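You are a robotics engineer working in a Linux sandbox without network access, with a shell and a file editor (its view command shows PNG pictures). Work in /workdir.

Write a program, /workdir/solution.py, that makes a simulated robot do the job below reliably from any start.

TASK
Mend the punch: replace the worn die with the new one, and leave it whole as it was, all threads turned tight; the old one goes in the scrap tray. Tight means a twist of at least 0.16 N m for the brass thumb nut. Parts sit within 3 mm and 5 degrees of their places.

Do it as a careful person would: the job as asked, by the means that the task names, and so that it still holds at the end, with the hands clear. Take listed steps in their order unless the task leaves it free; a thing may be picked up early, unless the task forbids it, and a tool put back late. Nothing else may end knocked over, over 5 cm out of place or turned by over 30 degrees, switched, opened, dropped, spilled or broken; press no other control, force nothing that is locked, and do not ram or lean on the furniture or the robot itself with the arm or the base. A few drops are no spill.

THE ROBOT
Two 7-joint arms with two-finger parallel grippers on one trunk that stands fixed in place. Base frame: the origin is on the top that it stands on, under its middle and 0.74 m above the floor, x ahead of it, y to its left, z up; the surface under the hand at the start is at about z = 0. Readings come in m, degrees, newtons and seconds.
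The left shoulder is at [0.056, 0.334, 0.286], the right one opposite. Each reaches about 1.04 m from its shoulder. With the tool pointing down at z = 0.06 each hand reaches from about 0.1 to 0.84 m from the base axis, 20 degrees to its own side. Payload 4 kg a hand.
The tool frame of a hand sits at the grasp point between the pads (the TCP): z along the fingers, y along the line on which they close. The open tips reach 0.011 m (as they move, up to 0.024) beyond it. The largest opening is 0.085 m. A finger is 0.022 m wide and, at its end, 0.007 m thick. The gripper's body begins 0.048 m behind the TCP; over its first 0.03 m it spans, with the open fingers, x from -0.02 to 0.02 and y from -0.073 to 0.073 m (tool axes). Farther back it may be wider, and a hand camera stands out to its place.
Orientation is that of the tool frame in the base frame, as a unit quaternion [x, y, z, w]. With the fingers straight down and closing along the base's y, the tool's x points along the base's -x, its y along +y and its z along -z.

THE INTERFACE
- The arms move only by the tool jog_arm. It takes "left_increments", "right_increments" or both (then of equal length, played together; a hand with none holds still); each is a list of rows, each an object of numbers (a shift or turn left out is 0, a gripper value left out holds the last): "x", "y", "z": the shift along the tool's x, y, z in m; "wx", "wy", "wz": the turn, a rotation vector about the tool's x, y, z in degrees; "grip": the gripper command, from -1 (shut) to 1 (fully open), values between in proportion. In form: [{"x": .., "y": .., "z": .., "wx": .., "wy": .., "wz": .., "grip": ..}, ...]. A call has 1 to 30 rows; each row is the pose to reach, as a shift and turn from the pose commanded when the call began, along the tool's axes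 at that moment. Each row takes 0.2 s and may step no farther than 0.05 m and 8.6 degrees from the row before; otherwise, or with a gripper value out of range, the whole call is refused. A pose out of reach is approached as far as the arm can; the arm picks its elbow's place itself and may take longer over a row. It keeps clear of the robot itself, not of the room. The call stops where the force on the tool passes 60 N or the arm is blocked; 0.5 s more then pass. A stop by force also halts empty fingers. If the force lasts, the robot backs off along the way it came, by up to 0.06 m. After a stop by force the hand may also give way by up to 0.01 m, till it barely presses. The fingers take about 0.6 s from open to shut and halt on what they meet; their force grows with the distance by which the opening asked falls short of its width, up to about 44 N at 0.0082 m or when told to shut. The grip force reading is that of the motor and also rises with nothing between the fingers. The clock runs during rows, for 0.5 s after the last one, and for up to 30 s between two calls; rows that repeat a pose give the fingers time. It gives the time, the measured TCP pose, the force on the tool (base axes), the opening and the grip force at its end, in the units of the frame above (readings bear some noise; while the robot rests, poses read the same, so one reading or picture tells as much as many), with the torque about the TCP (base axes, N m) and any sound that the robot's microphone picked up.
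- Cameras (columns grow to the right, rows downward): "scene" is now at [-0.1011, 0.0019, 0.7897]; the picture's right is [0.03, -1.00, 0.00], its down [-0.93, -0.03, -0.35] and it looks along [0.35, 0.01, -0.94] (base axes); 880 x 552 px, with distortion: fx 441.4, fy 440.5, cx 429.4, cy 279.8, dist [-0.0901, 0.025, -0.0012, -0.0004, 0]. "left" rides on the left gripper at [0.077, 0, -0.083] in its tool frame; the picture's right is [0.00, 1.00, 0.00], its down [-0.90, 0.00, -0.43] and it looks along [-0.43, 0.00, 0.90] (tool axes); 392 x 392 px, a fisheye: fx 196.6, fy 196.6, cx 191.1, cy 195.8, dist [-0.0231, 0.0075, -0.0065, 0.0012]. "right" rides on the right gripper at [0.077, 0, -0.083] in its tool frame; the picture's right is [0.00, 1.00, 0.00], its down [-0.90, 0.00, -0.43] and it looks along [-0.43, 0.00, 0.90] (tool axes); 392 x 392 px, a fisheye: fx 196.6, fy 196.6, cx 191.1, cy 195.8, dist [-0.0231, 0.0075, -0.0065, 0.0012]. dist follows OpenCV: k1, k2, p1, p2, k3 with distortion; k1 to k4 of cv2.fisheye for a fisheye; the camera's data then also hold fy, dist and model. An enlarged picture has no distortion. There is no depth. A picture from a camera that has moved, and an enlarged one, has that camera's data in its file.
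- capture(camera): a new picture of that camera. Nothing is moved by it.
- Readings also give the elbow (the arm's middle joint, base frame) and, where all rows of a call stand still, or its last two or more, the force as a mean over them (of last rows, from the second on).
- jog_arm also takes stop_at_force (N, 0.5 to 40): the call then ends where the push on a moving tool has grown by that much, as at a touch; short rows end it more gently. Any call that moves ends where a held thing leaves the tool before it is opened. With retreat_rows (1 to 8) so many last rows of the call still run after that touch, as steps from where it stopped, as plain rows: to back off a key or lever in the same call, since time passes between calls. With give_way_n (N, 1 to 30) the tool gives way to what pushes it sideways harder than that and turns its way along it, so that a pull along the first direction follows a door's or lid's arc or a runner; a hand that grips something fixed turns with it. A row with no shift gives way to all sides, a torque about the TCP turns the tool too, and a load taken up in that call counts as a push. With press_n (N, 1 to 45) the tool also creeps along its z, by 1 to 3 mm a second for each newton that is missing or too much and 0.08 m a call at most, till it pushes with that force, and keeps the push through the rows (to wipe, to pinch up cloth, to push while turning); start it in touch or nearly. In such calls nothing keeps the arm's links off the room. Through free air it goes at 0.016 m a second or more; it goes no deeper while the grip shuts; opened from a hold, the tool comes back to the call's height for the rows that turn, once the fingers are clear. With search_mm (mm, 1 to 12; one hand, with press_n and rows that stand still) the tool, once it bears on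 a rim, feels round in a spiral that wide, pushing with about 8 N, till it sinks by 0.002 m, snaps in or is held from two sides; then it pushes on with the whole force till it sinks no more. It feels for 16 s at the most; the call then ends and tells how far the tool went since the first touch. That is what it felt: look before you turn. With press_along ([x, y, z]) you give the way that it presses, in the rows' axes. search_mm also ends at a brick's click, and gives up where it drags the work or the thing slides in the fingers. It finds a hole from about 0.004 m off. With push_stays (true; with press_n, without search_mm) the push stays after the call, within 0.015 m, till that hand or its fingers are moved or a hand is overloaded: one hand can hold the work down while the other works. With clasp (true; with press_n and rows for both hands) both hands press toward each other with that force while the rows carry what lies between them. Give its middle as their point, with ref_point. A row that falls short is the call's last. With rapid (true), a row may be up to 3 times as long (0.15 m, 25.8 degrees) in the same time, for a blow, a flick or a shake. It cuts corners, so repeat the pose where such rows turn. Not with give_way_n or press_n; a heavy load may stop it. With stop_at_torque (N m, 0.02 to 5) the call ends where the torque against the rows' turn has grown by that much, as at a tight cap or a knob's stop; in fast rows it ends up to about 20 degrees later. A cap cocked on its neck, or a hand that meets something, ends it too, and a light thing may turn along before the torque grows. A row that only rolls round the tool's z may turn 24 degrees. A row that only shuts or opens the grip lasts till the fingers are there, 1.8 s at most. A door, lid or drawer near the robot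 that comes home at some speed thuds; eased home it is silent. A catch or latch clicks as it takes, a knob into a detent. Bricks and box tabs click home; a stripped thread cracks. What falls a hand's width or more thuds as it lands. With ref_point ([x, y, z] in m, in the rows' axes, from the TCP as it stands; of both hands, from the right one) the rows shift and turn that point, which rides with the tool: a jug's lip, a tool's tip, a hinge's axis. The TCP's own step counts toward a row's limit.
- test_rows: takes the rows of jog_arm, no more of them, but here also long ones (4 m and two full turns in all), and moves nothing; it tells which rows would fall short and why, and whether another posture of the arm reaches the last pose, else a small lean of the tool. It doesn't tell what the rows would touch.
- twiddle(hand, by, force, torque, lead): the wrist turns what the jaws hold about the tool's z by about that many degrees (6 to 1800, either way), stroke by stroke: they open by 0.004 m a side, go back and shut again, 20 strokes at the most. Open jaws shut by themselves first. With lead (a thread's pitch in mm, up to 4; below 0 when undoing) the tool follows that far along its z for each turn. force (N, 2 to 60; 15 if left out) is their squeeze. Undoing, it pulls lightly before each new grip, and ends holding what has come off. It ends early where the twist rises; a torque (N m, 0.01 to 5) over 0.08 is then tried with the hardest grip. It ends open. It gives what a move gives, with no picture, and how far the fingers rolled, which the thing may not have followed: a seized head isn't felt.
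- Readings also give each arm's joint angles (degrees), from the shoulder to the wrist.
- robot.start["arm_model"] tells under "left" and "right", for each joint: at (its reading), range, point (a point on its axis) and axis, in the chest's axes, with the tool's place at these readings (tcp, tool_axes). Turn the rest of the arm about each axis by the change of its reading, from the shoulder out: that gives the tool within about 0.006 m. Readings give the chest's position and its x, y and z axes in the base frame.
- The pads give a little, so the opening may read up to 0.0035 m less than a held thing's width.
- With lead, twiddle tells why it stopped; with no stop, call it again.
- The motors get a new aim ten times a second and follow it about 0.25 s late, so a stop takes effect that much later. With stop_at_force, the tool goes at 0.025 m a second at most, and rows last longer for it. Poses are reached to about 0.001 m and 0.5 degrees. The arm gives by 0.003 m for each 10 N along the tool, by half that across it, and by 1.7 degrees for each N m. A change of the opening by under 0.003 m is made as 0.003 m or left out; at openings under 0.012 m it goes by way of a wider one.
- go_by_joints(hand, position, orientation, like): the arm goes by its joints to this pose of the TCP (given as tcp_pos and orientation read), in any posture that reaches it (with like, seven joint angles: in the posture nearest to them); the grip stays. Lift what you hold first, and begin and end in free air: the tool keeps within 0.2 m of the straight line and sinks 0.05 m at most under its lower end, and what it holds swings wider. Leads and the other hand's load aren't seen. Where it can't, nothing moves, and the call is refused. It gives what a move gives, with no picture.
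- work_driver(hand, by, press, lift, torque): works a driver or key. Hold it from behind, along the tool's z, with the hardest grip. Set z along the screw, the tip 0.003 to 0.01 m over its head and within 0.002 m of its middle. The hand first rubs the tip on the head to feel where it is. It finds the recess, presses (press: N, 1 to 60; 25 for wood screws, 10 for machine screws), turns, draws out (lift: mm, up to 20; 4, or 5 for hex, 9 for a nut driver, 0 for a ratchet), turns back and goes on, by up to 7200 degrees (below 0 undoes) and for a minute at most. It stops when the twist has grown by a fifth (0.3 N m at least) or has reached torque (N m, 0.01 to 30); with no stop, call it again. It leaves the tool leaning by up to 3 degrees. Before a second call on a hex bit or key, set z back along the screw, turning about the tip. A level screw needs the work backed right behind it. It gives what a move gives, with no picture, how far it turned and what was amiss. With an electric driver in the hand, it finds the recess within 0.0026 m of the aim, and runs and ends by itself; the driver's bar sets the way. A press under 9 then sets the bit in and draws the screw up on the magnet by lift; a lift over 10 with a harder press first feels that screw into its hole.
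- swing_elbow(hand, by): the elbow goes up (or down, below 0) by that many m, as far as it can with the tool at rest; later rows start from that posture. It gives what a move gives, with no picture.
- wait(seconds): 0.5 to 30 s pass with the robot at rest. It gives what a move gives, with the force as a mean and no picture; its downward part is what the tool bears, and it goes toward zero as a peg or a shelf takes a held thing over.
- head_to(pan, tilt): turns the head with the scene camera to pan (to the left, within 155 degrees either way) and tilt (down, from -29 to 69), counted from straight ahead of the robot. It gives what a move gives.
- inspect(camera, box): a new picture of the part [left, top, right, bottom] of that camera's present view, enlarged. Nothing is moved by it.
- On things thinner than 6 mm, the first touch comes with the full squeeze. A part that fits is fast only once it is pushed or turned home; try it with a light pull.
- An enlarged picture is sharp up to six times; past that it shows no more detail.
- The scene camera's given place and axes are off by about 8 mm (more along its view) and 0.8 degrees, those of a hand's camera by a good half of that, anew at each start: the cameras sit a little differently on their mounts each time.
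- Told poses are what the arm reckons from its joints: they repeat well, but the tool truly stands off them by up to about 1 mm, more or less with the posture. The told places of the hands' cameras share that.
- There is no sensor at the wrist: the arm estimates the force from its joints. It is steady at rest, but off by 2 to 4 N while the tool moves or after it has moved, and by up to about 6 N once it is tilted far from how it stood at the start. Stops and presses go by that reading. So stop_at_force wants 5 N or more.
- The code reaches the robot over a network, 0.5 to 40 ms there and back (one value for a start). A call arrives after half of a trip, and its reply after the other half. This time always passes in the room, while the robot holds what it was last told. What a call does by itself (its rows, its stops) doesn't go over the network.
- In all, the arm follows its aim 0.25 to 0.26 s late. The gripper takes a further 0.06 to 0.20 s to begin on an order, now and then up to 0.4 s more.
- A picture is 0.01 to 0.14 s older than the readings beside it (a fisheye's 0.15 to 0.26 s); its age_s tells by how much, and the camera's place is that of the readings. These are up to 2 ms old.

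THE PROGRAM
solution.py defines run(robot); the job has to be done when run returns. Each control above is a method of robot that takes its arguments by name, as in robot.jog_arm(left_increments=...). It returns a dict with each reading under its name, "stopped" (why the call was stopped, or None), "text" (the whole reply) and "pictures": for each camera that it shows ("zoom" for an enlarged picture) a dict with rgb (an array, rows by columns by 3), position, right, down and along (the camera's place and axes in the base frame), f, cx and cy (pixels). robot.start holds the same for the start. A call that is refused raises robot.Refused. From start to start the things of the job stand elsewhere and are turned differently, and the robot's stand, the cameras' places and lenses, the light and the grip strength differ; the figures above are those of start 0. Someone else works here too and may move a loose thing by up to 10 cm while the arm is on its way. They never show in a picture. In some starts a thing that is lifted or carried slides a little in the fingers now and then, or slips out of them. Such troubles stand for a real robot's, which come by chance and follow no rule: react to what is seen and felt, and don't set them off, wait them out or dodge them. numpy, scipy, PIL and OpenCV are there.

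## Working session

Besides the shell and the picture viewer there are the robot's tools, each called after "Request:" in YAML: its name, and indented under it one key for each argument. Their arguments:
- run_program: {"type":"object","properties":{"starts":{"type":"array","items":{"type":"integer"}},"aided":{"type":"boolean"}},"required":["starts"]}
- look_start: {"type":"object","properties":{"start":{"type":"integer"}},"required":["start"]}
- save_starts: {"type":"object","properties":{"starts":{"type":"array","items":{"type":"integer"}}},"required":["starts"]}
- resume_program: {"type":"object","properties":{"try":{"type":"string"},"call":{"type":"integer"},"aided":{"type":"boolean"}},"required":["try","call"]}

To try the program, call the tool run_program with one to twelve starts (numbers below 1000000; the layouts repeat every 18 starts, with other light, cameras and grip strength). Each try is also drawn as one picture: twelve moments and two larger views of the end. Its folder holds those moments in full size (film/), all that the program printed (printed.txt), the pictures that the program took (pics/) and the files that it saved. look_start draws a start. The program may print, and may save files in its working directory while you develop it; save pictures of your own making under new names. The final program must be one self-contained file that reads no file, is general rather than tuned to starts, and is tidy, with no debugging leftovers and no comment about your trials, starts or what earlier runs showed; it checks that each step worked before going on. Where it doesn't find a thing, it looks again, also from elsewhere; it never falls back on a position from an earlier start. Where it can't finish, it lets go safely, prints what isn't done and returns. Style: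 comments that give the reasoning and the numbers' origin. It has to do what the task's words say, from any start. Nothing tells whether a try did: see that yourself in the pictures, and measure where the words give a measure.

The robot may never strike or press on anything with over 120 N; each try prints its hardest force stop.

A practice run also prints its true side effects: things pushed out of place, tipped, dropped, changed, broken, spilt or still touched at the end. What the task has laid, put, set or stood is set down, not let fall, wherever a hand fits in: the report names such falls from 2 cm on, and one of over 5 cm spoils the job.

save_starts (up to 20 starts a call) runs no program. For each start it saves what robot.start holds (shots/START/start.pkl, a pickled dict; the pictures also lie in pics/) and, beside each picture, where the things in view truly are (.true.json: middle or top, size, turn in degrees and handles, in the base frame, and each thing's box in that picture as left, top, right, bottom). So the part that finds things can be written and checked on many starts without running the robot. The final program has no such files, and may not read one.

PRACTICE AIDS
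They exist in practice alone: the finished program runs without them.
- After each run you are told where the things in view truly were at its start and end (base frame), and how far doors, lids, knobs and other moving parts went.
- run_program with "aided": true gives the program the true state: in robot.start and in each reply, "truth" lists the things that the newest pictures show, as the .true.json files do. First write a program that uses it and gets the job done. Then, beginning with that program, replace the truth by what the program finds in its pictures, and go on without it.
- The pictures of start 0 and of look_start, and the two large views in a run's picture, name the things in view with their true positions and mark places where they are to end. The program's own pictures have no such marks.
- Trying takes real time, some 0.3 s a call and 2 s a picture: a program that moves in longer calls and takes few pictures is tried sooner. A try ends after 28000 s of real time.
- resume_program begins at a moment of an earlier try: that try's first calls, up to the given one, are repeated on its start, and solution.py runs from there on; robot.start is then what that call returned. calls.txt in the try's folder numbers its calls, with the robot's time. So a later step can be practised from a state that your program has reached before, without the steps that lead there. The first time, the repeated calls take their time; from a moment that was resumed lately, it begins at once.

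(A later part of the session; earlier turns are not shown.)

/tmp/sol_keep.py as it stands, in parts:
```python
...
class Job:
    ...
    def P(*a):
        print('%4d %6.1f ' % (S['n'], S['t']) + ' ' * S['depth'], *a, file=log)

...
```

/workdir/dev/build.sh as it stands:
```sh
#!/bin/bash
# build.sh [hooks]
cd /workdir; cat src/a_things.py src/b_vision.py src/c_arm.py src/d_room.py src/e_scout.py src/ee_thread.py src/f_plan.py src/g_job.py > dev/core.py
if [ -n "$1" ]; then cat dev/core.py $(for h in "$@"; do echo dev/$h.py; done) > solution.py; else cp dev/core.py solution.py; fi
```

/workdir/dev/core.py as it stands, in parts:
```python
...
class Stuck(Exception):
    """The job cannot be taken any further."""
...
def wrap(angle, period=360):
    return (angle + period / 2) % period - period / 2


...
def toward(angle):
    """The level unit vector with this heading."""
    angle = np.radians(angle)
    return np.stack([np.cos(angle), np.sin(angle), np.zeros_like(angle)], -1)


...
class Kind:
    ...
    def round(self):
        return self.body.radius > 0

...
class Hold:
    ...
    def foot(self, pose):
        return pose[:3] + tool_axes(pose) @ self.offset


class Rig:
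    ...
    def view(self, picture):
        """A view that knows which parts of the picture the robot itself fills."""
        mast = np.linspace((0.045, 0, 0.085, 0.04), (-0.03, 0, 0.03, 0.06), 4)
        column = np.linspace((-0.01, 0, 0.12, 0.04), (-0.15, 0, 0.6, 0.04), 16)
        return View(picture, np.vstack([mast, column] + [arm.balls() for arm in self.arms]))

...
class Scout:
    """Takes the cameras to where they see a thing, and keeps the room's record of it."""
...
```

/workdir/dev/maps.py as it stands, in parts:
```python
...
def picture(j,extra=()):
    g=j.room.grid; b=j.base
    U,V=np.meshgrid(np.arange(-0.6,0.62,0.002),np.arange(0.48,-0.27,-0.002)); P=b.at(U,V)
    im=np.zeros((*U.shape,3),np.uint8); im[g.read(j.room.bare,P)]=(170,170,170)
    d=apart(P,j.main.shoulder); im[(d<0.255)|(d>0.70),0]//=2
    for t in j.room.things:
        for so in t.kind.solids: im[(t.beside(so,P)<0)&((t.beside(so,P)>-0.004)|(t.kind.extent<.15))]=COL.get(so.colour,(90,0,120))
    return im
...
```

```bash
cd /workdir && cat src/g_job.py && cat dev/layouts.py
```

```text
# ------------------------------------------------------------------------- the job

TOUCH = 8           # N; the force reading is off by up to 4 N on the move


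class Job:
    """Moves the parts one by one, and checks each move."""

    def __init__(self, robot):
        self.rig = Rig(robot)
        self.room = Room(self.rig)
        self.pilot = Pilot(self.rig, self.room)
        self.scout = Scout(self.pilot)
        self.planner = None
        self.steps = None   # what is still to do, as pairs of a part and where it goes

    def work(self):
        for _ in range(3):
            try:
                main, stack, new_die = self.scout.survey()
                break
            except Trouble as trouble:
                print(f"{trouble}; looking again")
        else:
            raise Stuck("the things of the job were not found")
        room = self.room
        self.planner = Planner(self.pilot, main)
        self.steps = [(part, room.stand_for(part)) for part in stack[:0:-1]]
        self.steps += [(stack[0], room.tray)] + [(part, room.base) for part in [new_die] + stack[1:]]
        while self.steps:
            self.move(*self.steps[0])
            self.steps.pop(0)

    def leave(self):
        """Put down whatever is still held, and take the hands away."""
        for arm in self.rig.arms:
            try:
                if arm.hold:
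                    self.put_aside(arm)
                self.pilot.park(arm)
            except Trouble:
                print(f"The {arm.side} hand could not be drawn back.")

    def put_aside(self, arm):
        part = arm.hold.part
        try:
            self.move(part, self.room.stand_for(part))
        except Stuck:
            if arm.hold:        # then right here, on whatever is under it
                self.lower(arm, raised(arm.pose, -part.foot[2]))
                arm.let_go()

    # --- carrying

    def move(self, part, goal):
        """Carry a part into the punch, onto the rest, into the tray or (no goal) onto the bench."""
        arm, lost, cornered = self.planner.main, False, 0
        for _ in range(20):
            try:
                # Where the hand did not get at the part, it starts afresh; every other time it makes room.
                hemmed_in = cornered > 0 and cornered % 2 == 0 and not arm.hold
                if cornered and not hemmed_in:
                    self.pilot.back_off(arm)
                if lost:
                    self.find_again(arm, part)
                    lost = False
                if hemmed_in and goal is self.room.tray and goal.beside(TRAY.body, part.middle) < -0.01:
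                    return      # it has fallen in, and lies where no hand fits
                if hemmed_in:
                    self.drag(part)
                if arm.twisted and not arm.hold:
                    self.pilot.park(arm)
                leg = self.planner.choose_leg(part, goal, cornered)
                arm = leg.grip.arm
                self.carry(part, leg)
                if leg.onto is goal and self.has_arrived(part, leg):
                    return
                cornered = 0
            except Trouble as trouble:
                print(f"{trouble}; trying again")
                lost, cornered = lost or isinstance(trouble, Lost), cornered + 1 if isinstance(trouble, NoWay) else 0
        raise Stuck(f"the {part.name} could not be moved")

    def carry(self, part, leg):
        """Take the part along one leg, and see how it then stands."""
        arm = leg.grip.arm
        if not arm.hold:
            self.take(part, leg)
        unsure = arm.hold.unsure
        if leg.onto is self.room.base:
            self.fit(part, leg)
        else:
            self.set_down(part, leg)
        if unsure or not self.scout.locate(arm, part):
            self.scout.search(part, arm)

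    def has_arrived(self, part, leg):
        """Whether the part, as it was last seen, stands where it was put."""
        if leg.onto is self.room.base and apart(part.foot, leg.place) > 0.0022:
            # The camera looks from 25 degrees aside, so this also shows a part that is 5 mm too high.
            raise Lost(f"the {part.name} is not in its seat")
        return not part.tipped and (leg.onto is None or apart(part.foot, leg.place) < 0.015)

    def find_again(self, arm, part):
        """Look for a part that has slipped out, or that someone has moved."""
        arm.set_grip(part.kind.width + CLEARANCE)
        arm.line(raised(arm.pose, 0.03))
        self.rig.call("wait", seconds=2)        # till it has stopped rolling
        if part.kind is HOLDER:     # it is heavy enough to have shoved the leaflet aside
            self.pilot.park(arm)
            self.scout.check_leaflet(self.rig.scene_view(heading(self.room.base.at(v=0.25))))
        self.scout.search(part, arm)
        for other in (*self.room.seats, self.room.tray):        # it may have knocked its neighbours aside
            gap = min(part.beside(part.kind.body, other.middle), other.beside(other.kind.body, part.middle))
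            if other is not part and other.middle[2] < 0.02 and gap < 0.03:
                self.scout.search(other, arm)

    def drag(self, part):
        """Draw a loose part that is hemmed in out under the finger tips."""
        if self.room.on_punch(part) or (part.kind is HOLDER and not part.tipped):
            return
        arm, pose, shift = self.planner.choose_drag(part)
        self.pilot.make_room_for(arm)
        arm.set_grip(0)
        self.pilot.travel(arm, raised(pose, LOOK_HEIGHT))
        if self.lower(arm, pose) > -np.inf:
            arm.line(arm.pose + shift, 0.004, free=False, press_n=TOUCH, press_along=(-tool_axes(arm.pose)[2]).tolist())
            arm.forget_aim()
        arm.line(raised(arm.pose, LOOK_HEIGHT))
        raise Lost(f"the {part.name} had to be drawn aside")

    def approach(self, part, leg):
        """Bring the open hand over a part and see that it is still there. Returns the pose to grip it in."""
        arm, pick, planned = leg.grip.arm, leg.pick.copy(), replace(part)
        self.scout.set_up(arm)
        arm.set_grip(part.kind.width + CLEARANCE)
        self.pilot.travel(arm, raised(pick, LOOK_HEIGHT))
        # One that has fallen over has just been measured from three sides.
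        if not part.tipped and not self.scout.locate(arm, part):
            self.scout.search(part, arm)
            if part.tipped or apart(part.middle, planned.middle) > 0.01:
                raise Trouble(f"the {part.name} is not where it was")
            self.pilot.make_room_for(arm)       # it was only hard to see from over there
            self.pilot.travel(arm, raised(pick, LOOK_HEIGHT))
        pick[:3] += part.middle - planned.middle
        pick[3] += 0 if part.kind.round else wrap(part.yaw - planned.yaw)
        before, now = self.room.gaps(np.array([leg.pick, pick]), jaws_round(part.kind), self.room.others(part)).min(1)
        if now < min(before, 0) - 0.003 or abs(pick[3] - leg.pick[3]) > 15:
            raise Trouble(f"the {part.name} needs another grip")
        return pick

    def take(self, part, leg):
        """Grip a part, undo it if it is a nut, and lift it clear."""
        arm, planned = leg.grip.arm, replace(part)
        pick = self.approach(part, leg)
        if not (arm.line(raised(pick, 0.028)) and arm.line(pick, 0.005, stop_at_force=TOUCH + 2)):
            arm.line(raised(arm.pose, LOOK_HEIGHT))
            raise Missed(f"the fingers met something at the {part.name}")
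        hold = arm.hold = Hold(part, arm.told_pose, leg.grip)
        arm.set_grip(0)
        if not -0.005 < arm.opening - leg.grip.width < 0.003:     # any wider, and something else is between them
            arm.let_go()
            raise Missed(f"the fingers did not close on the {part.name} alone")
        hold.centre()
        if thread := self.planner.thread_at(part, planned.foot):
            thread.unscrew()
        if 0 < planned.tipped < 15:     # cocked on a post, it only comes off straight
            straight = np.degrees(np.arcsin(leg.grip.up[0]))
            arm.line(np.r_[raised(arm.pose, 0.005)[:4], straight], 0.002, free=False, stop_at_force=25)
        lifted = arm.line(self.room.clear_of(arm.pose, hold), 0.008)
        arm.check_hold()
        if not lifted:
            raise Trouble(f"the {part.name} does not come away")

    def lower(self, arm, goal):
        """Let the held part down till it bears; returns how far over the goal the hand stopped."""
        # The arm gives by up to 1.5 mm for each N at full stretch, so aim well below the goal.
        untouched = arm.line(raised(goal, -0.024), 0.004, free=False, stop_at_force=TOUCH)
        arm.check_hold()
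        return -np.inf if untouched else arm.told_pose[2] - goal[2]

    def set_down(self, part, leg):
        """Stand the held part on the bench, on the rest or in the tray."""
        arm, tray = leg.grip.arm, self.room.tray
        if leg.onto is tray:        # it is loose, so see that it is still there
            self.pilot.go_and_see(arm, tray.foot, 0.13, 0.08, arm.roll(leg.put))
            before = replace(tray)
            if not self.scout.spot(arm.look(), tray, 0.15):
                self.scout.search(tray, arm)
            if apart(tray.foot, before.foot) > 0.008 or abs(wrap(tray.yaw - before.yaw, 180)) > 10:
                raise Trouble("the tray is not where it was")
        over = self.room.clear_of(leg.put, arm.hold)
        self.pilot.travel(arm, over)
        # A part that has slid, or is tipped, touches a little early; any other thing is higher.
        early = 0.025 if arm.hold.unsure else 0.014
        proud = self.lower(arm, leg.put)
        if proud > early:       # it may only have been the force reading
            proud = self.lower(arm, leg.put)
        # What is felt alike at two places is the part itself, which hangs lower than it did.
        if abs(proud) > early and abs(proud - arm.hold.early) > 0.003:
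            arm.hold.early = max(proud, 0)
            self.room.block_off(leg.place[:3])
            arm.line(over)
            raise Trouble(f"the {part.name} finds no footing")
        arm.let_go()
        part.foot = np.r_[part.foot[:2], leg.place[2]]
        self.room.used.append(part.foot)

    def fit(self, part, leg):
        """Put the held part into the punch, and feel that it is home."""
        arm, seat = leg.grip.arm, self.room.seats[part]
        rise = THREAD / 360 * PITCH if part.kind is NUT else 0.0     # a nut stops at the thread's start
        home = 0.002 if part.kind is NUT else 0.003     # on a rim a nut stands 3 mm higher, any other part 5 or more
        self.pilot.travel(arm, self.room.clear_of(leg.put, arm.hold))
        for attempt in range(3):
            self.scout.measure_hold(arm)
            goal = leg.put.copy()
            if not part.kind.round:
                goal[3] = seat.yaw - arm.hold.yaw
            goal[:3] += seat.foot - arm.hold.foot(goal)
            over = self.room.clear_of(goal, arm.hold)
            arm.line(raised(over, -HEADROOM / 2))
            proud = self.lower(arm, raised(goal, rise))
            if proud > home and attempt > 0:        # on a rim once more: feel for the hole
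                arm.jog([{"z": 0.0}] * 2, press_n=10, search_mm=4)
                arm.forget_aim()
                arm.check_hold()
                proud = arm.told_pose[2] - goal[2] - rise
            if -0.01 < proud <= home:
                break
            arm.line(np.r_[arm.pose[:2], over[2:]], 0.008)
        else:
            arm.hold.unsure = True
            raise Trouble(f"the {part.name} does not go home")
        if part.kind is NUT:
            self.planner.thread_at(part, seat.foot).screw_on()
        else:
            arm.let_go()
        part.take_place_of(seat)


def run(robot):
    job = Job(robot)
    try:
        job.work()
    except Exception as problem:        # whatever it is, no part may be left hanging in the hand
        print(f"Stopped: {problem}.")
        print("Not done:", "anything" if job.steps is None else "; ".join(
            f"{part.name} to the {goal.name if goal else 'bench'}" for part, goal in job.steps))
    job.leave()
import json,numpy as np
def layout(s):
    th={}
    for cam in ('scene','left','right'):
        for x in json.load(open(f'/workdir/shots/{s%18}/pics/000_{cam}.true.json'))['things']: th.setdefault(x['name'],x)
    t=th['punch holder plate'];a=np.radians(t['yaw']);u=np.array([np.cos(a),np.sin(a)]);v=np.array([-u[1],u[0]])
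    c=np.array(t['centre'][:2])
    return dict(c=c,u=u,v=v,yaw=t['yaw'],rest=c-0.27*u+0.08*v,die=np.array(th['new die']['centre'][:2]),tray=th.get('red scrap tray'),leaflet=th['leaflet'])
if __name__=='__main__':
    L=np.array([0.06,0.33]);R=np.array([0.06,-0.33])
    for s in range(18):
        l=layout(s);d=lambda p:'%.2f/%.2f'%(np.linalg.norm(p-L),np.linalg.norm(p-R))
        n=[l['c']+k*0.058*l['u'] for k in(-1,1)]
        print(s,'nutL',d(n[0]),'nutR',d(n[1]),'mast',np.round([np.linalg.norm(x-[0.03,0]) for x in n],3),'rest',l['rest'].round(2),d(l['rest']),'die',l['die'],d(l['die']),'tray',d(np.array(l['tray']['centre'][:2])) if l['tray'] else None)
```

```bash
cd /workdir && cat src/a_things.py
```

```text
"""Mend the punch: swap its worn die for the new one and build it up again.

The punch is a stack on two posts: die, stripper plate, two springs, holder plate and
two thumb nuts. One arm takes the stack down, parks the parts, changes the die and
builds the stack up in the leaflet's order. The other arm only helps where the first
does not reach. Sizes are those of the parts; every place comes from the pictures.

From the top down the file has: the things' shapes; finding them in a picture; the arms;
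the room and the ways through it; the scout, who takes the cameras about; turning nuts;
the planner, who chooses grips and places; and the job, which checks each carry and tries
again where a part has been moved, has slipped out or does not go home.

Lengths are in m, angles in degrees and places in the robot's base frame. Costs only rank
choices: one unit is as bad as carrying 0.25 m farther or leaning the hand by 14 degrees,
ten or more mark a last resort, and what cannot be done costs infinitely much.
"""
from collections import namedtuple
from contextlib import suppress
from dataclasses import dataclass, replace
from functools import lru_cache
from itertools import chain, product

import cv2
import numpy as np
from scipy import ndimage
from scipy.optimize import least_squares
from scipy.spatial.transform import Rotation


class Trouble(Exception):
    """A step did not work; it may be worth another try."""


class Lost(Trouble):
    """A part is not in the fingers, or not where it was left."""


class NoWay(Trouble):
    """A hand cannot get where it is needed."""


class Missed(Lost, NoWay):
    """The fingers did not get hold of a part, and may have moved it."""


class Stuck(Exception):
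    """The job cannot be taken any further."""


UP = np.array([0, 0, 1.0])


def wrap(angle, period=360):
    return (angle + period / 2) % period - period / 2


def heading(vector):
    return np.degrees(np.arctan2(vector[..., 1], vector[..., 0]))


def toward(angle):
    """The level unit vector with this heading."""
    angle = np.radians(angle)
    return np.stack([np.cos(angle), np.sin(angle), np.zeros_like(angle)], -1)


def apart(a, b):
    """The distance between two places, seen from above."""
    return np.linalg.norm(a[..., :2] - b[..., :2], axis=-1)


def unit(vectors):
    return vectors / np.linalg.norm(vectors, axis=-1, keepdims=True)


def lack(room, ample):
    """A cost that grows from 0, where the room is ample, to 1 where there is none."""
    return np.maximum(1 - room / ample, 0) ** 2


def best_first(scored):
    return sorted(scored, key=lambda item: -item[0])


def cheapest_first(priced):
    return sorted((item for item in priced if np.isfinite(item[0])), key=lambda item: item[0])


@lru_cache(4096)
def attitude(yaw, tilt, roll):
    return Rotation.from_euler("ZYX", (yaw, tilt, roll), degrees=True).as_matrix()


# ------------------------------------------------------------------------- things

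# An upright block or pin in a thing's own frame: u along it, v across it, z up.
Solid = namedtuple("Solid", "u v half_u half_v radius low high colour")


def block(length, width, low, high, colour=None, u=0.0, v=0.0):
    return Solid(u, v, length / 2, width / 2, 0.0, low, high, colour)


def pin(diameter, low, high, colour=None, u=0.0):
    return Solid(u, 0.0, 0.0, 0.0, diameter / 2, low, high, colour)


def corners(solid, count=18):
    """A solid's outline in its thing's frame, counter-clockwise; a pin's as a polygon."""
    if solid.radius:
        return (solid.u, solid.v, 0) + solid.radius * toward(np.arange(count) * 360 / count)
    square = np.array([(1, 1, 0), (-1, 1, 0), (-1, -1, 0), (1, -1, 0)])
    return (solid.u, solid.v, 0) + square * (solid.half_u, solid.half_v, 0)


@dataclass(frozen=True, eq=False)
class Kind:
    solids: tuple           # the first is the main body
    margin: float = 0.003   # room that a hand leaves round it
    bores: tuple = ()       # (u, diameter) of the holes through the body
    seat: float = 0.0       # height of its foot in the whole punch
    tips: float = 0.0       # height of the finger tips over its foot in a grip

    @property
    def body(self):
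        return self.solids[0]

    @property
    def round(self):
        return self.body.radius > 0

    @property
    def reversible(self):
        """Whether it is the same either way up."""
        return len(self.solids) == 1

    @property
    def width(self):
        return 2 * (self.body.half_v + self.body.radius)

    @property
    def height(self):
        return max(solid.high for solid in self.solids)

    @property
    def waist(self):
        """The height of the body's middle."""
        return (self.body.low + self.body.high) / 2

    @property
    def extent(self):
        return max(np.hypot(abs(s.u) + s.half_u, abs(s.v) + s.half_v) + s.radius for s in self.solids)


# Sizes as measured on the parts. The finger tips stay 1.5 mm or more over whatever
# a part rests on; the die sits 8 mm deep in its pocket, so they stay higher there.
POSTS = (-0.058, 0.058)
NUT = Kind((pin(0.0293, 0.005, 0.017, "brass"), pin(0.0155, 0, 0.005)), bores=((0, 0.0086),), seat=0.096, tips=0.0035)
SPRING = Kind((pin(0.030, 0, 0.032, "red"),), bores=((0, 0.0175),), seat=0.047, tips=0.005)
NEW_DIE = Kind((pin(0.0315, 0, 0.020, "steel"),), bores=((0, 0.013),), seat=0.016, tips=0.0095)
WORN_DIE = replace(NEW_DIE, solids=(NEW_DIE.body._replace(colour="amber"),))
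STRIPPER = Kind((block(0.156, 0.044, 0, 0.010, "amber"),),
                bores=((0, 0.013), *((u, 0.0165) for u in POSTS)), seat=0.037, tips=0.0015)
KNOB = pin(0.020, 0.016, 0.044, "dark")
HOLDER = Kind((block(0.156, 0.0476, 0, 0.016, "steel"), KNOB, pin(0.012, -0.038, 0)),
              bores=tuple((u, 0.0176) for u in POSTS), seat=0.079, tips=0.0)
BASE = Kind((block(0.180, 0.093, 0, 0.024, "blue"),
             *(block(0.022, 0.030, 0, 0.007, "steel", u=u) for u in (-0.101, 0.101)),   # lugs
             *(pin(0.024, 0.024, 0.037, "steel", u=u) for u in POSTS),                  # collars
             *(pin(0.016, 0.037, 0.096, u=u) for u in POSTS),                           # posts
             *(pin(0.008, 0.096, 0.110, u=u) for u in POSTS)))                          # studs
REST = Kind((block(0.130, 0.060, 0, 0.004, "wood"),
             *(block(0.023, 0.060, 0.004, 0.045, "wood", u=u) for u in (-0.035, 0.035))), 0.006)
TRAY = Kind((block(0.140, 0.100, 0, 0.005, "red"),
             *(block(0.005, 0.100, 0.005, 0.032, "red", u=u) for u in (-0.0675, 0.0675)),
             *(block(0.140, 0.005, 0.005, 0.032, "red", v=v) for v in (-0.0475, 0.0475))), 0.008)

# The leaflet is an A3 card, propped up like a tent: its face goes back by half its height.
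LEAFLET_SLANT = 0.5
LEAFLET = Kind(tuple(block(0.420, 0.265 - 2 * LEAFLET_SLANT * z, z, z + 0.033) for z in np.arange(8) * 0.033), 0.004)

LOW = 0.2       # a fallen part may come to lie on anything lower
TALL = 0.8      # too tall to pass over: the wall, the head's mast and an arm's pedestal
WALL = Kind((block(3.0, 1.0, 0, TALL, v=0.5),), 0.02)
MAST = Kind((block(0.175, 0.060, 0, TALL, u=-0.0625),), 0.010)
MAST_FOOT = Kind((block(0.072, 0.050, 0, 0.115, u=0.036), pin(0.110, 0, 0.015, u=-0.030)), 0.010)
PEDESTAL = Kind((pin(0.092, 0, TALL),), 0.019)

# The stack from the bottom up, as the leaflet lists it: name, kind and place along the base.
STACK = (("worn die", WORN_DIE, 0.0), ("stripper plate", STRIPPER, 0.0),
         ("left spring", SPRING, POSTS[0]), ("right spring", SPRING, POSTS[1]), ("holder plate", HOLDER, 0.0),
         ("left nut", NUT, POSTS[0]), ("right nut", NUT, POSTS[1]))
WHOLE_PUNCH = Kind(BASE.solids[:1] + tuple(
    s._replace(u=u, low=s.low + kind.seat, high=s.high + kind.seat)
    for _, kind, u in STACK[1:] for s in kind.solids if s.colour))


@dataclass(eq=False)
class Thing:
    name: str
    kind: Kind
    foot: np.ndarray        # the origin of its own frame
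    yaw: float = 0.0        # the heading of its u axis
    tilt: float = 0.0       # about v, and
    roll: float = 0.0       # about u: both are 0 unless it has fallen

    @property
    def axes(self):
        return attitude(float(self.yaw), float(self.tilt), float(self.roll))

    def at(self, u=0.0, v=0.0, z=0.0):
        """Base-frame points for coordinates in the thing's own frame."""
        return self.foot + np.stack(np.broadcast_arrays(u, v, z), -1) @ self.axes.T

    @property
    def top(self):
        return self.at(z=self.kind.body.high)

    @property
    def middle(self):
        return self.at(z=self.kind.waist)

    @property
    def tipped(self):
        """The angle by which it is off upright."""
        return round(np.degrees(np.arccos(np.clip(self.axes[2, 2], -1, 1))))

    def posed(self, middle, *angles):
        """A copy with its middle there and, where given, with this yaw, tilt and roll."""
        copy = replace(self, **dict(zip(("yaw", "tilt", "roll"), angles)))
        copy.foot = copy.foot + middle - copy.middle
        return copy

    def flipped(self):
        """A copy whose body takes up the same room, but the other way up."""
        return self.posed(self.middle, self.yaw, self.tilt, wrap(self.roll + 180))

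    def take_place_of(self, other):
        self.foot, self.yaw, self.tilt, self.roll = other.foot, other.yaw, other.tilt, other.roll

    def outline(self, solid, z):
        return self.foot + (corners(solid) + z * UP) @ self.axes.T

    def beside(self, solid, points):
        """How far the points lie to the side of one of its solids."""
        offset = points[..., :2] - self.at(solid.u, solid.v)[:2]
        u = np.abs(offset @ toward(self.yaw)[:2]) - solid.half_u
        v = np.abs(offset @ toward(self.yaw + 90)[:2]) - solid.half_v
        return np.where((u > 0) & (v > 0), np.hypot(u, v), np.maximum(u, v)) - solid.radius
```

```bash
cd /workdir && cat > dev/norest.py <<'EOF'


def _stage(P, S):
    """practice only: the head does not see the rest or the tray; stop after the survey"""
    spot, size_up, survey = Scout.spot, Scout.size_up, Scout.survey

    def s(self, view, thing, reach, **k):
        if view.picture.get('model') == 'radial' and not thing.kind.bores:
            return False
        return spot(self, view, thing, reach, **k)

    def z(self, arm, view, thing, point):
        b = self.room.base
        n = 0
        for score, seen in size_up(self, arm, view, thing, point):
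            o = seen.foot - b.foot; n += 1
            P('SIZE', thing.name, '%.2f' % score, 'uv %.3f %.3f' % (o @ toward(b.yaw), o @ toward(b.yaw + 90)), 'dyaw %.1f' % wrap(seen.yaw - b.yaw, 180))
            yield score, seen
        if not n:
            P('SIZE', thing.name, 'none')

    def v(self):
        r = survey(self); b = self.room.base
        for t in (self.room.rest, self.room.tray):
            o = t.foot - b.foot
            P('RESULT', t.name, t.foot.round(3), 'uv %.3f %.3f' % (o @ toward(b.yaw), o @ toward(b.yaw + 90)), 'dyaw %.1f' % wrap(t.yaw - b.yaw, 180), r[0].side)
        raise Stuck('survey only')
    Scout.spot, Scout.size_up, Scout.survey = s, z, v
EOF
dev/build.sh hooks norest
```

```text
(no output)
```

Request:
run_program:
  starts: [130,131,100,101,102,103,104,105,107,109,110,111]

```text
start 130: the program ran to its end; ended at 114 s after 69 calls; force stops 0; side effects: none; picture: runs/028_start130/film.png
truly, at the start (base frame, m): new die middle [0.229, 0.124, 0.01], turned -142.0 degrees; yellow stripper plate middle [0.119, 0.108, 0.042], turned -83.0 degrees; red urethane spring middle [0.112, 0.166, 0.063], turned -83.0 degrees; red urethane spring middle [0.126, 0.05, 0.063], turned -83.0 degrees; punch holder plate middle [0.119, 0.108, 0.082], turned -83.0 degrees; brass thumb nut middle [0.112, 0.166, 0.104], turned -83.0 degrees; brass thumb nut middle [0.126, 0.05, 0.104], turned -83.0 degrees; scrap tray top [0.216, -0.172, 0.005], turned -83.0 degrees; leaflet middle [0.378, 0.264, 0.133], turned -74.0 degrees; red scrap tray middle [0.216, -0.172, 0.016], turned -83.0 degrees; safety goggles middle [0.39, 0.667, 0.037], turned -98.0 degrees
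truly, at the end (base frame, m): new die middle [0.229, 0.124, 0.01], turned -142.0 degrees; yellow stripper plate middle [0.119, 0.108, 0.042], turned -83.0 degrees; red urethane spring middle [0.112, 0.166, 0.063], turned -83.0 degrees; red urethane spring middle [0.126, 0.05, 0.063], turned -83.0 degrees; punch holder plate middle [0.119, 0.108, 0.082], turned -83.0 degrees; brass thumb nut middle [0.112, 0.166, 0.104], turned -83.0 degrees; brass thumb nut middle [0.126, 0.05, 0.104], turned -83.0 degrees; scrap tray top [0.216, -0.172, 0.005], turned -83.0 degrees; safety goggles middle [0.39, 0.667, 0.037], turned -98.0 degrees
51: Stopped: survey only.
END sim 114 calls 53 cpu 15

start 131: the program ran to its end; ended at 91 s after 63 calls; force stops 0; side effects: none; picture: runs/028_start131/film.png
truly, at the start (base frame, m): new die middle [0.298, -0.218, 0.01], turned -49.0 degrees; yellow stripper plate middle [0.199, -0.247, 0.042], turned -59.0 degrees; red urethane spring middle [0.169, -0.197, 0.063], turned -59.0 degrees; red urethane spring middle [0.229, -0.297, 0.063], turned -59.0 degrees; punch holder plate middle [0.199, -0.247, 0.082], turned -59.0 degrees; brass thumb nut middle [0.169, -0.197, 0.104], turned -59.0 degrees; brass thumb nut middle [0.229, -0.297, 0.104], turned -59.0 degrees; worn die middle [0.199, -0.247, 0.026], turned -59.0 degrees; scrap tray top [0.4, -0.465, 0.005], turned -59.0 degrees; leaflet middle [0.473, -0.108, 0.133], turned -53.0 degrees; red scrap tray middle [0.4, -0.465, 0.016], turned -59.0 degrees; ear defenders middle [0.751, -0.545, 0.041], turned -49.0 degrees
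truly, at the end (base frame, m): new die middle [0.298, -0.218, 0.01], turned -49.0 degrees; yellow stripper plate middle [0.199, -0.247, 0.042], turned -59.0 degrees; red urethane spring middle [0.169, -0.197, 0.063], turned -59.0 degrees; red urethane spring middle [0.229, -0.297, 0.063], turned -59.0 degrees; punch holder plate middle [0.199, -0.247, 0.082], turned -59.0 degrees; brass thumb nut middle [0.169, -0.197, 0.104], turned -59.0 degrees; brass thumb nut middle [0.229, -0.297, 0.104], turned -59.0 degrees; scrap tray top [0.4, -0.465, 0.005], turned -59.0 degrees; leaflet middle [0.473, -0.108, 0.133], turned -53.0 degrees; safety goggles middle [0.223, 0.374, 0.037], turned -74.0 degrees
46: Stopped: survey only.
END sim 91 calls 47 cpu 16

start 100: the program ran to its end; ended at 122 s after 74 calls; force stops 0; side effects: none; picture: runs/028_start100/film.png
truly, at the start (base frame, m): new die middle [0.126, -0.069, 0.01], turned 58.0 degrees; yellow stripper plate middle [0.139, 0.119, 0.042], turned -77.0 degrees; red urethane spring middle [0.126, 0.175, 0.063], turned -77.0 degrees; red urethane spring middle [0.153, 0.063, 0.063], turned -77.0 degrees; punch holder plate middle [0.139, 0.119, 0.082], turned -77.0 degrees; brass thumb nut middle [0.126, 0.175, 0.104], turned -77.0 degrees; brass thumb nut middle [0.153, 0.063, 0.104], turned -77.0 degrees; scrap tray top [0.265, -0.149, 0.005], turned -77.0 degrees; leaflet middle [0.395, 0.109, 0.133], turned -77.0 degrees; red scrap tray middle [0.265, -0.149, 0.016], turned -77.0 degrees
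truly, at the end (base frame, m): new die middle [0.126, -0.069, 0.01], turned 58.0 degrees; yellow stripper plate middle [0.139, 0.119, 0.042], turned -77.0 degrees; red urethane spring middle [0.126, 0.175, 0.063], turned -77.0 degrees; red urethane spring middle [0.153, 0.063, 0.063], turned -77.0 degrees; punch holder plate middle [0.139, 0.119, 0.082], turned -77.0 degrees; brass thumb nut middle [0.126, 0.175, 0.104], turned -77.0 degrees; brass thumb nut middle [0.153, 0.063, 0.104], turned -77.0 degrees; scrap tray top [0.265, -0.149, 0.005], turned -77.0 degrees; safety goggles middle [0.351, 0.703, 0.037], turned -92.0 degrees
54: Stopped: survey only.
END sim 122 calls 56 cpu 15

start 101: the program ran to its end; ended at 130 s after 79 calls; force stops 0; side effects: none; picture: runs/028_start101/film.png
truly, at the start (base frame, m): new die middle [0.054, 0.091, 0.01], turned 138.0 degrees; yellow stripper plate middle [0.199, 0.124, 0.042], turned -95.0 degrees; red urethane spring middle [0.203, 0.182, 0.063], turned -95.0 degrees; punch holder plate middle [0.199, 0.124, 0.082], turned -95.0 degrees; brass thumb nut middle [0.203, 0.182, 0.104], turned -95.0 degrees; brass thumb nut middle [0.194, 0.066, 0.104], turned -95.0 degrees; scrap tray top [0.236, -0.17, 0.005], turned -95.0 degrees; leaflet middle [0.442, 0.011, 0.133], turned -97.0 degrees; red scrap tray middle [0.236, -0.17, 0.016], turned -95.0 degrees
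truly, at the end (base frame, m): new die middle [0.054, 0.091, 0.01], turned 138.0 degrees; yellow stripper plate middle [0.199, 0.124, 0.042], turned -95.0 degrees; red urethane spring middle [0.203, 0.182, 0.063], turned -95.0 degrees; punch holder plate middle [0.199, 0.124, 0.082], turned -95.0 degrees; brass thumb nut middle [0.203, 0.182, 0.104], turned -95.0 degrees; brass thumb nut middle [0.194, 0.066, 0.104], turned -95.0 degrees; scrap tray top [0.236, -0.17, 0.005], turned -95.0 degrees
59: Stopped: survey only.
END sim 130 calls 60 cpu 17

start 102: the program ran to its end; ended at 128 s after 72 calls; force stops 0; side effects: none; picture: runs/028_start102/film.png
truly, at the start (base frame, m): new die middle [0.274, 0.162, 0.01], turned 100.0 degrees; yellow stripper plate middle [0.176, 0.085, 0.042], turned -103.0 degrees; red urethane spring middle [0.19, 0.141, 0.063], turned -103.0 degrees; red urethane spring middle [0.163, 0.029, 0.063], turned -103.0 degrees; punch holder plate middle [0.176, 0.085, 0.082], turned -103.0 degrees; brass thumb nut middle [0.19, 0.141, 0.104], turned -103.0 degrees; brass thumb nut middle [0.163, 0.029, 0.104], turned -103.0 degrees; scrap tray top [0.167, -0.211, 0.005], turned -103.0 degrees; leaflet middle [0.497, 0.091, 0.133], turned -99.0 degrees
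truly, at the end (base frame, m): new die middle [0.274, 0.162, 0.01], turned 100.0 degrees; yellow stripper plate middle [0.176, 0.085, 0.042], turned -103.0 degrees; red urethane spring middle [0.19, 0.141, 0.063], turned -103.0 degrees; punch holder plate middle [0.176, 0.085, 0.082], turned -103.0 degrees; brass thumb nut middle [0.19, 0.141, 0.104], turned -103.0 degrees; brass thumb nut middle [0.163, 0.029, 0.104], turned -103.0 degrees; scrap tray top [0.167, -0.211, 0.005], turned -103.0 degrees; ear defenders middle [0.362, -0.515, 0.041], turned -93.0 degrees
52: Stopped: survey only.
END sim 128 calls 55 cpu 18

start 103: the program ran to its end; ended at 116 s after 71 calls; force stops 0; side effects: none; picture: runs/028_start103/film.png
truly, at the start (base frame, m): new die middle [0.081, -0.195, 0.01], turned 0.0 degrees; yellow stripper plate middle [0.148, 0.118, 0.042], turned -90.0 degrees; red urethane spring middle [0.148, 0.176, 0.063], turned -90.0 degrees; red urethane spring middle [0.148, 0.06, 0.063], turned -90.0 degrees; punch holder plate middle [0.148, 0.118, 0.082], turned -90.0 degrees; brass thumb nut middle [0.148, 0.176, 0.104], turned -90.0 degrees; brass thumb nut middle [0.148, 0.06, 0.104], turned -90.0 degrees; scrap tray top [0.189, -0.052, 0.005], turned -137.0 degrees; leaflet middle [0.434, 0.159, 0.133], turned -92.0 degrees; red scrap tray middle [0.189, -0.052, 0.016], turned -137.0 degrees
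truly, at the end (base frame, m): new die middle [0.081, -0.195, 0.01], turned 0.0 degrees; yellow stripper plate middle [0.148, 0.118, 0.042], turned -90.0 degrees; red urethane spring middle [0.148, 0.176, 0.063], turned -90.0 degrees; red urethane spring middle [0.148, 0.06, 0.063], turned -90.0 degrees; punch holder plate middle [0.148, 0.118, 0.082], turned -90.0 degrees; brass thumb nut middle [0.148, 0.176, 0.104], turned -90.0 degrees; brass thumb nut middle [0.148, 0.06, 0.104], turned -90.0 degrees; scrap tray top [0.189, -0.052, 0.005], turned -137.0 degrees
51: Stopped: survey only.
END sim 116 calls 54 cpu 15

start 104: the program ran to its end; ended at 110 s after 68 calls; force stops 0; side effects: none; picture: runs/028_start104/film.png
truly, at the start (base frame, m): new die middle [0.166, -0.002, 0.01], turned -94.0 degrees; yellow stripper plate middle [0.134, 0.142, 0.042], turned -82.0 degrees; red urethane spring middle [0.127, 0.2, 0.063], turned -82.0 degrees; punch holder plate middle [0.134, 0.142, 0.082], turned -82.0 degrees; brass thumb nut middle [0.127, 0.2, 0.104], turned -82.0 degrees; brass thumb nut middle [0.142, 0.085, 0.104], turned -82.0 degrees; scrap tray top [0.233, -0.137, 0.005], turned -82.0 degrees; leaflet middle [0.407, 0.124, 0.133], turned -95.0 degrees; red scrap tray middle [0.233, -0.137, 0.016], turned -82.0 degrees; safety goggles middle [0.401, 0.703, 0.037], turned -97.0 degrees
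truly, at the end (base frame, m): new die middle [0.166, -0.002, 0.01], turned -94.0 degrees; yellow stripper plate middle [0.134, 0.142, 0.042], turned -82.0 degrees; red urethane spring middle [0.127, 0.2, 0.063], turned -82.0 degrees; punch holder plate middle [0.134, 0.142, 0.082], turned -82.0 degrees; brass thumb nut middle [0.127, 0.2, 0.104], turned -82.0 degrees; brass thumb nut middle [0.142, 0.085, 0.104], turned -82.0 degrees; scrap tray top [0.233, -0.137, 0.005], turned -82.0 degrees; safety goggles middle [0.401, 0.703, 0.037], turned -97.0 degrees
50: Stopped: survey only.
END sim 110 calls 52 cpu 17

start 105: the program ran to its end; ended at 112 s after 69 calls; force stops 0; side effects: none; picture: runs/028_start105/film.png
truly, at the start (base frame, m): new die middle [0.254, -0.423, 0.01], turned -47.0 degrees; yellow stripper plate middle [0.199, -0.26, 0.042], turned -78.0 degrees; red urethane spring middle [0.187, -0.204, 0.063], turned -78.0 degrees; red urethane spring middle [0.211, -0.317, 0.063], turned -78.0 degrees; punch holder plate middle [0.199, -0.26, 0.082], turned -78.0 degrees; brass thumb nut middle [0.187, -0.204, 0.104], turned -78.0 degrees; brass thumb nut middle [0.211, -0.317, 0.104], turned -78.0 degrees; scrap tray top [0.166, -0.559, 0.005], turned 17.0 degrees; leaflet middle [0.421, -0.234, 0.133], turned -88.0 degrees
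truly, at the end (base frame, m): new die middle [0.254, -0.423, 0.01], turned -47.0 degrees; yellow stripper plate middle [0.199, -0.26, 0.042], turned -78.0 degrees; red urethane spring middle [0.211, -0.317, 0.063], turned -78.0 degrees; punch holder plate middle [0.199, -0.26, 0.082], turned -78.0 degrees; brass thumb nut middle [0.187, -0.204, 0.104], turned -78.0 degrees; brass thumb nut middle [0.211, -0.317, 0.104], turned -78.0 degrees; scrap tray top [0.166, -0.559, 0.005], turned 17.0 degrees; red scrap tray middle [0.166, -0.559, 0.016], turned 17.0 degrees
51: Stopped: survey only.
END sim 112 calls 53 cpu 15

start 107: the program ran to its end; ended at 108 s after 67 calls; force stops 0; side effects: none; picture: runs/028_start107/film.png
truly, at the start (base frame, m): new die middle [0.124, -0.031, 0.01], turned -89.0 degrees; yellow stripper plate middle [0.21, -0.157, 0.042], turned -75.0 degrees; red urethane spring middle [0.195, -0.1, 0.063], turned -75.0 degrees; red urethane spring middle [0.224, -0.213, 0.063], turned -75.0 degrees; punch holder plate middle [0.21, -0.157, 0.082], turned -75.0 degrees; brass thumb nut middle [0.195, -0.1, 0.104], turned -75.0 degrees; brass thumb nut middle [0.224, -0.213, 0.104], turned -75.0 degrees; scrap tray top [0.271, -0.379, 0.005], turned 102.0 degrees; leaflet middle [0.412, 0.008, 0.133], turned -70.0 degrees; ear defenders middle [0.655, -0.599, 0.041], turned -65.0 degrees; red scrap tray middle [0.271, -0.379, 0.016], turned 102.0 degrees
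truly, at the end (base frame, m): new die middle [0.124, -0.031, 0.01], turned -89.0 degrees; yellow stripper plate middle [0.21, -0.157, 0.042], turned -75.0 degrees; red urethane spring middle [0.224, -0.213, 0.063], turned -75.0 degrees; punch holder plate middle [0.21, -0.157, 0.082], turned -75.0 degrees; brass thumb nut middle [0.195, -0.1, 0.104], turned -75.0 degrees; brass thumb nut middle [0.224, -0.213, 0.104], turned -75.0 degrees; scrap tray top [0.271, -0.379, 0.005], turned 102.0 degrees
48: Stopped: survey only.
END sim 108 calls 51 cpu 16

start 109: the program ran to its end; ended at 164 s after 98 calls; force stops 0; side effects: none; picture: runs/028_start109/film.png
truly, at the start (base frame, m): new die middle [0.025, -0.155, 0.01], turned -45.0 degrees; yellow stripper plate middle [0.156, -0.022, 0.042], turned -91.0 degrees; red urethane spring middle [0.158, 0.036, 0.063], turned -91.0 degrees; red urethane spring middle [0.155, -0.08, 0.063], turned -91.0 degrees; punch holder plate middle [0.156, -0.022, 0.082], turned -91.0 degrees; brass thumb nut middle [0.158, 0.036, 0.104], turned -91.0 degrees; brass thumb nut middle [0.155, -0.08, 0.104], turned -91.0 degrees; scrap tray top [0.21, -0.313, 0.005], turned -91.0 degrees; leaflet middle [0.459, 0.035, 0.133], turned -98.0 degrees; ear defenders middle [0.465, -0.569, 0.041], turned -81.0 degrees; red scrap tray middle [0.21, -0.313, 0.016], turned -91.0 degrees
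truly, at the end (base frame, m): new die middle [0.025, -0.155, 0.01], turned -45.0 degrees; yellow stripper plate middle [0.156, -0.022, 0.042], turned -91.0 degrees; red urethane spring middle [0.155, -0.08, 0.063], turned -91.0 degrees; punch holder plate middle [0.156, -0.022, 0.082], turned -91.0 degrees; brass thumb nut middle [0.158, 0.036, 0.104], turned -91.0 degrees; brass thumb nut middle [0.155, -0.08, 0.104], turned -91.0 degrees; scrap tray top [0.21, -0.313, 0.005], turned -91.0 degrees; ear defenders middle [0.465, -0.569, 0.041], turned -81.0 degrees
73: Stopped: survey only.
END sim 164 calls 75 cpu 17

start 110: the program ran to its end; ended at 131 s after 76 calls; force stops 0; side effects: none; picture: runs/028_start110/film.png
truly, at the start (base frame, m): new die middle [0.107, -0.059, 0.01], turned -128.0 degrees; yellow stripper plate middle [0.161, 0.082, 0.042], turned -95.0 degrees; red urethane spring middle [0.166, 0.14, 0.063], turned -95.0 degrees; red urethane spring middle [0.156, 0.024, 0.063], turned -95.0 degrees; punch holder plate middle [0.161, 0.082, 0.082], turned -95.0 degrees; brass thumb nut middle [0.166, 0.14, 0.104], turned -95.0 degrees; brass thumb nut middle [0.156, 0.024, 0.104], turned -95.0 degrees; scrap tray top [0.195, -0.212, 0.005], turned -95.0 degrees; leaflet middle [0.403, 0.001, 0.133], turned -93.0 degrees; red scrap tray middle [0.195, -0.212, 0.016], turned -95.0 degrees; ear defenders middle [0.432, -0.484, 0.041], turned -85.0 degrees
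truly, at the end (base frame, m): new die middle [0.107, -0.059, 0.01], turned -128.0 degrees; yellow stripper plate middle [0.161, 0.082, 0.042], turned -95.0 degrees; punch holder plate middle [0.161, 0.082, 0.082], turned -95.0 degrees; brass thumb nut middle [0.166, 0.14, 0.104], turned -95.0 degrees; brass thumb nut middle [0.156, 0.024, 0.104], turned -95.0 degrees; scrap tray top [0.195, -0.212, 0.005], turned -95.0 degrees
56: Stopped: survey only.
END sim 131 calls 58 cpu 16

start 111: the program ran to its end; ended at 164 s after 103 calls; force stops 0; side effects: none; picture: runs/028_start111/film.png
truly, at the start (base frame, m): new die middle [0.004, -0.149, 0.01], turned -6.0 degrees; yellow stripper plate middle [0.172, -0.016, 0.042], turned -100.0 degrees; red urethane spring middle [0.182, 0.041, 0.063], turned -100.0 degrees; red urethane spring middle [0.162, -0.073, 0.063], turned -100.0 degrees; punch holder plate middle [0.172, -0.016, 0.082], turned -100.0 degrees; brass thumb nut middle [0.182, 0.041, 0.104], turned -100.0 degrees; brass thumb nut middle [0.162, -0.073, 0.104], turned -100.0 degrees; worn die middle [0.172, -0.016, 0.026], turned -100.0 degrees; scrap tray top [0.18, -0.312, 0.005], turned -100.0 degrees; leaflet middle [0.42, -0.169, 0.133], turned -110.0 degrees; ear defenders middle [0.391, -0.604, 0.041], turned -90.0 degrees
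truly, at the end (base frame, m): new die middle [0.004, -0.149, 0.01], turned -6.0 degrees; yellow stripper plate middle [0.172, -0.016, 0.042], turned -100.0 degrees; red urethane spring middle [0.162, -0.073, 0.063], turned -100.0 degrees; punch holder plate middle [0.172, -0.016, 0.082], turned -100.0 degrees; brass thumb nut middle [0.182, 0.041, 0.104], turned -100.0 degrees; brass thumb nut middle [0.162, -0.073, 0.104], turned -100.0 degrees; scrap tray top [0.18, -0.312, 0.005], turned -100.0 degrees; ear defenders middle [0.391, -0.604, 0.041], turned -90.0 degrees
77: Stopped: survey only.
END sim 164 calls 79 cpu 16
```

```bash
cd /workdir && for d in runs/028_*; do echo "== $d"; grep -hE "SIZE|RESULT|PRINT" $d/log.txt | grep -v -E "survey only|Not done" | cut -c13-140 | sed 's/^ *//' | tr '\n' ';'; echo; done
```

```text
== runs/028_start100
SIZE rest none;SIZE rest 0.78 uv -0.270 0.081 dyaw -0.4;SIZE scrap tray 0.84 uv 0.291 0.058 dyaw 0.6;RESULT rest [0.156 0.401 0.   ] uv -0.270 0.081 dyaw -0.4 right;RESULT scrap tray [ 0.264 -0.151  0.   ] uv 0.291 0.058 dyaw 0.6 right;
== runs/028_start101
SIZE rest none;SIZE rest 0.77 uv -0.270 0.077 dyaw 1.0;SIZE scrap tray 0.85 uv 0.290 0.063 dyaw -0.0;RESULT rest [0.3   0.387 0.   ] uv -0.270 0.077 dyaw 1.0 right;RESULT scrap tray [ 0.237 -0.17   0.   ] uv 0.290 0.063 dyaw -0.0 right;
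== runs/028_start102
SIZE rest 0.75 uv -0.270 0.079 dyaw 0.4;SIZE scrap tray 0.81 uv 0.291 0.059 dyaw -0.6;RESULT rest [0.316 0.328 0.   ] uv -0.270 0.079 dyaw 0.4 right;RESULT scrap tray [ 0.166 -0.212  0.   ] uv 0.291 0.059 dyaw -0.6 right;
== runs/028_start103
SIZE rest 0.80 uv -0.271 0.080 dyaw 0.0;SIZE scrap tray 0.83 uv 0.170 0.042 dyaw -48.0;RESULT rest [0.228 0.39  0.   ] uv -0.271 0.080 dyaw 0.0 right;RESULT scrap tray [ 0.19  -0.052  0.   ] uv 0.170 0.042 dyaw -48.0 right;
== runs/028_start104
SIZE rest 0.74 uv -0.271 0.080 dyaw 1.2;SIZE scrap tray 0.84 uv 0.291 0.059 dyaw 0.2;RESULT rest [0.176 0.422 0.   ] uv -0.271 0.080 dyaw 1.2 right;RESULT scrap tray [ 0.232 -0.138 -0.   ] uv 0.291 0.059 dyaw 0.2 right;
== runs/028_start105
SIZE rest 0.73 uv -0.271 0.081 dyaw -0.7;SIZE scrap tray none;SIZE scrap tray 0.72 uv 0.287 -0.092 dyaw -85.7;RESULT rest [0.223 0.021 0.   ] uv -0.271 0.081 dyaw -0.7 left;RESULT scrap tray [ 0.167 -0.561 -0.   ] uv 0.287 -0.092 dyaw -85.7 left;
== runs/028_start107
SIZE rest 0.78 uv -0.272 0.080 dyaw 0.6;SIZE scrap tray 0.84 uv 0.230 0.005 dyaw -2.4;RESULT rest [ 0.22   0.127 -0.   ] uv -0.272 0.080 dyaw 0.6 left;RESULT scrap tray [ 0.272 -0.378 -0.   ] uv 0.230 0.005 dyaw -2.4 left;
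== runs/028_start109
SIZE rest 0.79 uv -0.268 0.077 dyaw -1.6;SIZE scrap tray 0.84 uv 0.291 0.061 dyaw -0.6;RESULT rest [0.24  0.245 0.   ] uv -0.269 0.080 dyaw -2.0 right;RESULT scrap tray [ 0.21  -0.313  0.   ] uv 0.290 0.059 dyaw -1.0 right;
== runs/028_start110
SIZE rest none;SIZE rest 0.78 uv -0.270 0.080 dyaw -0.8;SIZE scrap tray 0.83 uv 0.290 0.059 dyaw -0.8;RESULT rest [0.265 0.344 0.   ] uv -0.270 0.080 dyaw -0.8 right;RESULT scrap tray [ 0.194 -0.212  0.   ] uv 0.290 0.059 dyaw -0.8 right;
== runs/028_start111
SIZE rest 0.77 uv -0.270 0.081 dyaw -0.7;SIZE scrap tray none;SIZE scrap tray 0.84 uv 0.290 0.060 dyaw -0.7;RESULT rest [0.3   0.235 0.   ] uv -0.270 0.081 dyaw -0.8 right;RESULT scrap tray [ 0.18  -0.313  0.   ] uv 0.291 0.060 dyaw -0.8 right;
== runs/028_start130
SIZE rest 0.77 uv -0.271 0.077 dyaw 0.2;SIZE scrap tray 0.84 uv 0.290 0.064 dyaw -0.8;RESULT rest [0.163 0.387 0.   ] uv -0.271 0.077 dyaw 0.2 right;RESULT scrap tray [ 0.216 -0.171 -0.   ] uv 0.290 0.064 dyaw -0.8 right;
== runs/028_start131
SIZE rest 0.78 uv -0.268 0.082 dyaw 0.5;SIZE scrap tray 0.80 uv 0.290 0.057 dyaw -0.5;RESULT rest [0.128 0.025 0.   ] uv -0.268 0.082 dyaw 0.5 left;RESULT scrap tray [ 0.398 -0.465  0.   ] uv 0.290 0.057 dyaw -0.5 left;
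```

```bash
cd /workdir && dev/build.sh && ls runs/027_start130/pics | head -60 | tr '\n' ' '; cat runs/027_start130/pics/077_right.json; cat dev/views.py | head -40
```

```text
000_left.json 000_left.png 000_right.json 000_right.png 000_scene.json 000_scene.png 013_scene.json 013_scene.png 019_right.json 019_right.png 024_zoom.json 024_zoom.png 029_zoom.json 029_zoom.png 034_zoom.json 034_zoom.png 040_zoom.json 040_zoom.png 045_zoom.json 045_zoom.png 050_right.json 050_right.png 053_zoom.json 053_zoom.png 058_zoom.json 058_zoom.png 063_zoom.json 063_zoom.png 068_right.json 068_right.png 073_right.json 073_right.png 077_right.json 077_right.png 085_zoom.json 085_zoom.png 129_zoom.json 129_zoom.png 135_zoom.json 135_zoom.png 175_zoom.json 175_zoom.png 181_zoom.json 181_zoom.png 199_zoom.json 199_zoom.png 203_right.json 203_right.png 206_zoom.json 206_zoom.png 210_zoom.json 210_zoom.png 214_zoom.json 214_zoom.png 219_right.json 219_right.png 223_right.json 223_right.png 226_zoom.json 226_zoom.png {"position": [0.122, -0.0589, 0.3037], "right": [-0.1753, 0.9845, -0.0028], "down": [0.8893, 0.1595, 0.4286], "along": [0.4224, 0.0725, -0.9035], "f": 196.6, "cx": 191.1, "cy": 195.8, "fy": 196.6, "dist": [-0.0231, 0.0075, -0.0065, 0.0012], "model": "fisheye", "age_s": 0.234}import sys,pickle,glob
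sys.path.insert(0,'/workdir/dev')
import core
from core import *
np.set_printoptions(precision=4,suppress=True,linewidth=200)
def load(run):
    f=open(f'/workdir/runs/{run}/views.pkl','rb')
    while True:
        try: r=pickle.load(f)
        except EOFError: return
        v=View(r['pic'],r['spheres']); v.eye,v.axes,v.grey=r['eye'],r['axes'],r['grey']
        r['view']=v; r['n']=r['pic'].get('n'); r['run']=run
        r['thing']=Thing(r['name'],getattr(core,r['kind']),r['foot'],r['yaw'],r.get('tilt',0),r.get('roll',0)) if r['kind'] and hasattr(core,r['kind']) else None
        yield r
def sheet(ims,cols,out='/tmp/m.png',size=320):
    ims=[cv2.resize(i,(size,size*i.shape[0]//i.shape[1]),interpolation=cv2.INTER_AREA) for i in ims]
    h=max(i.shape[0] for i in ims); M=np.zeros((-(-len(ims)//cols)*h,cols*size,3),np.uint8)
    for k,i in enumerate(ims): M[k//cols*h:k//cols*h+i.shape[0],k%cols*size:k%cols*size+size]=i
    cv2.imwrite(out,M[...,::-1])
def lab(r,pts=None,text=''):
    im=np.array(r['pic']['rgb'],np.uint8).copy()
    if pts is not None:
        for x,y in r['view'].pixels(pts): cv2.circle(im,(int(round(x)),int(round(y))),1,(0,255,0),-1)
    cv2.putText(im,f"{r['run'][9:]}:{r['n']} {r['name']} {text}",(4,int(im.shape[1]/22)),0,im.shape[1]/700,(255,0,255),max(1,im.shape[1]//400)); return im
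if __name__=='__main__':
    ns=set(map(int,sys.argv[3:])); ims={}
    for r in load(sys.argv[1]):
        if r['n'] in ns: ims[r['n']]=lab(r)
    sheet(list(ims.values()),min(len(ims),1300//int(sys.argv[2])),size=int(sys.argv[2]))
```

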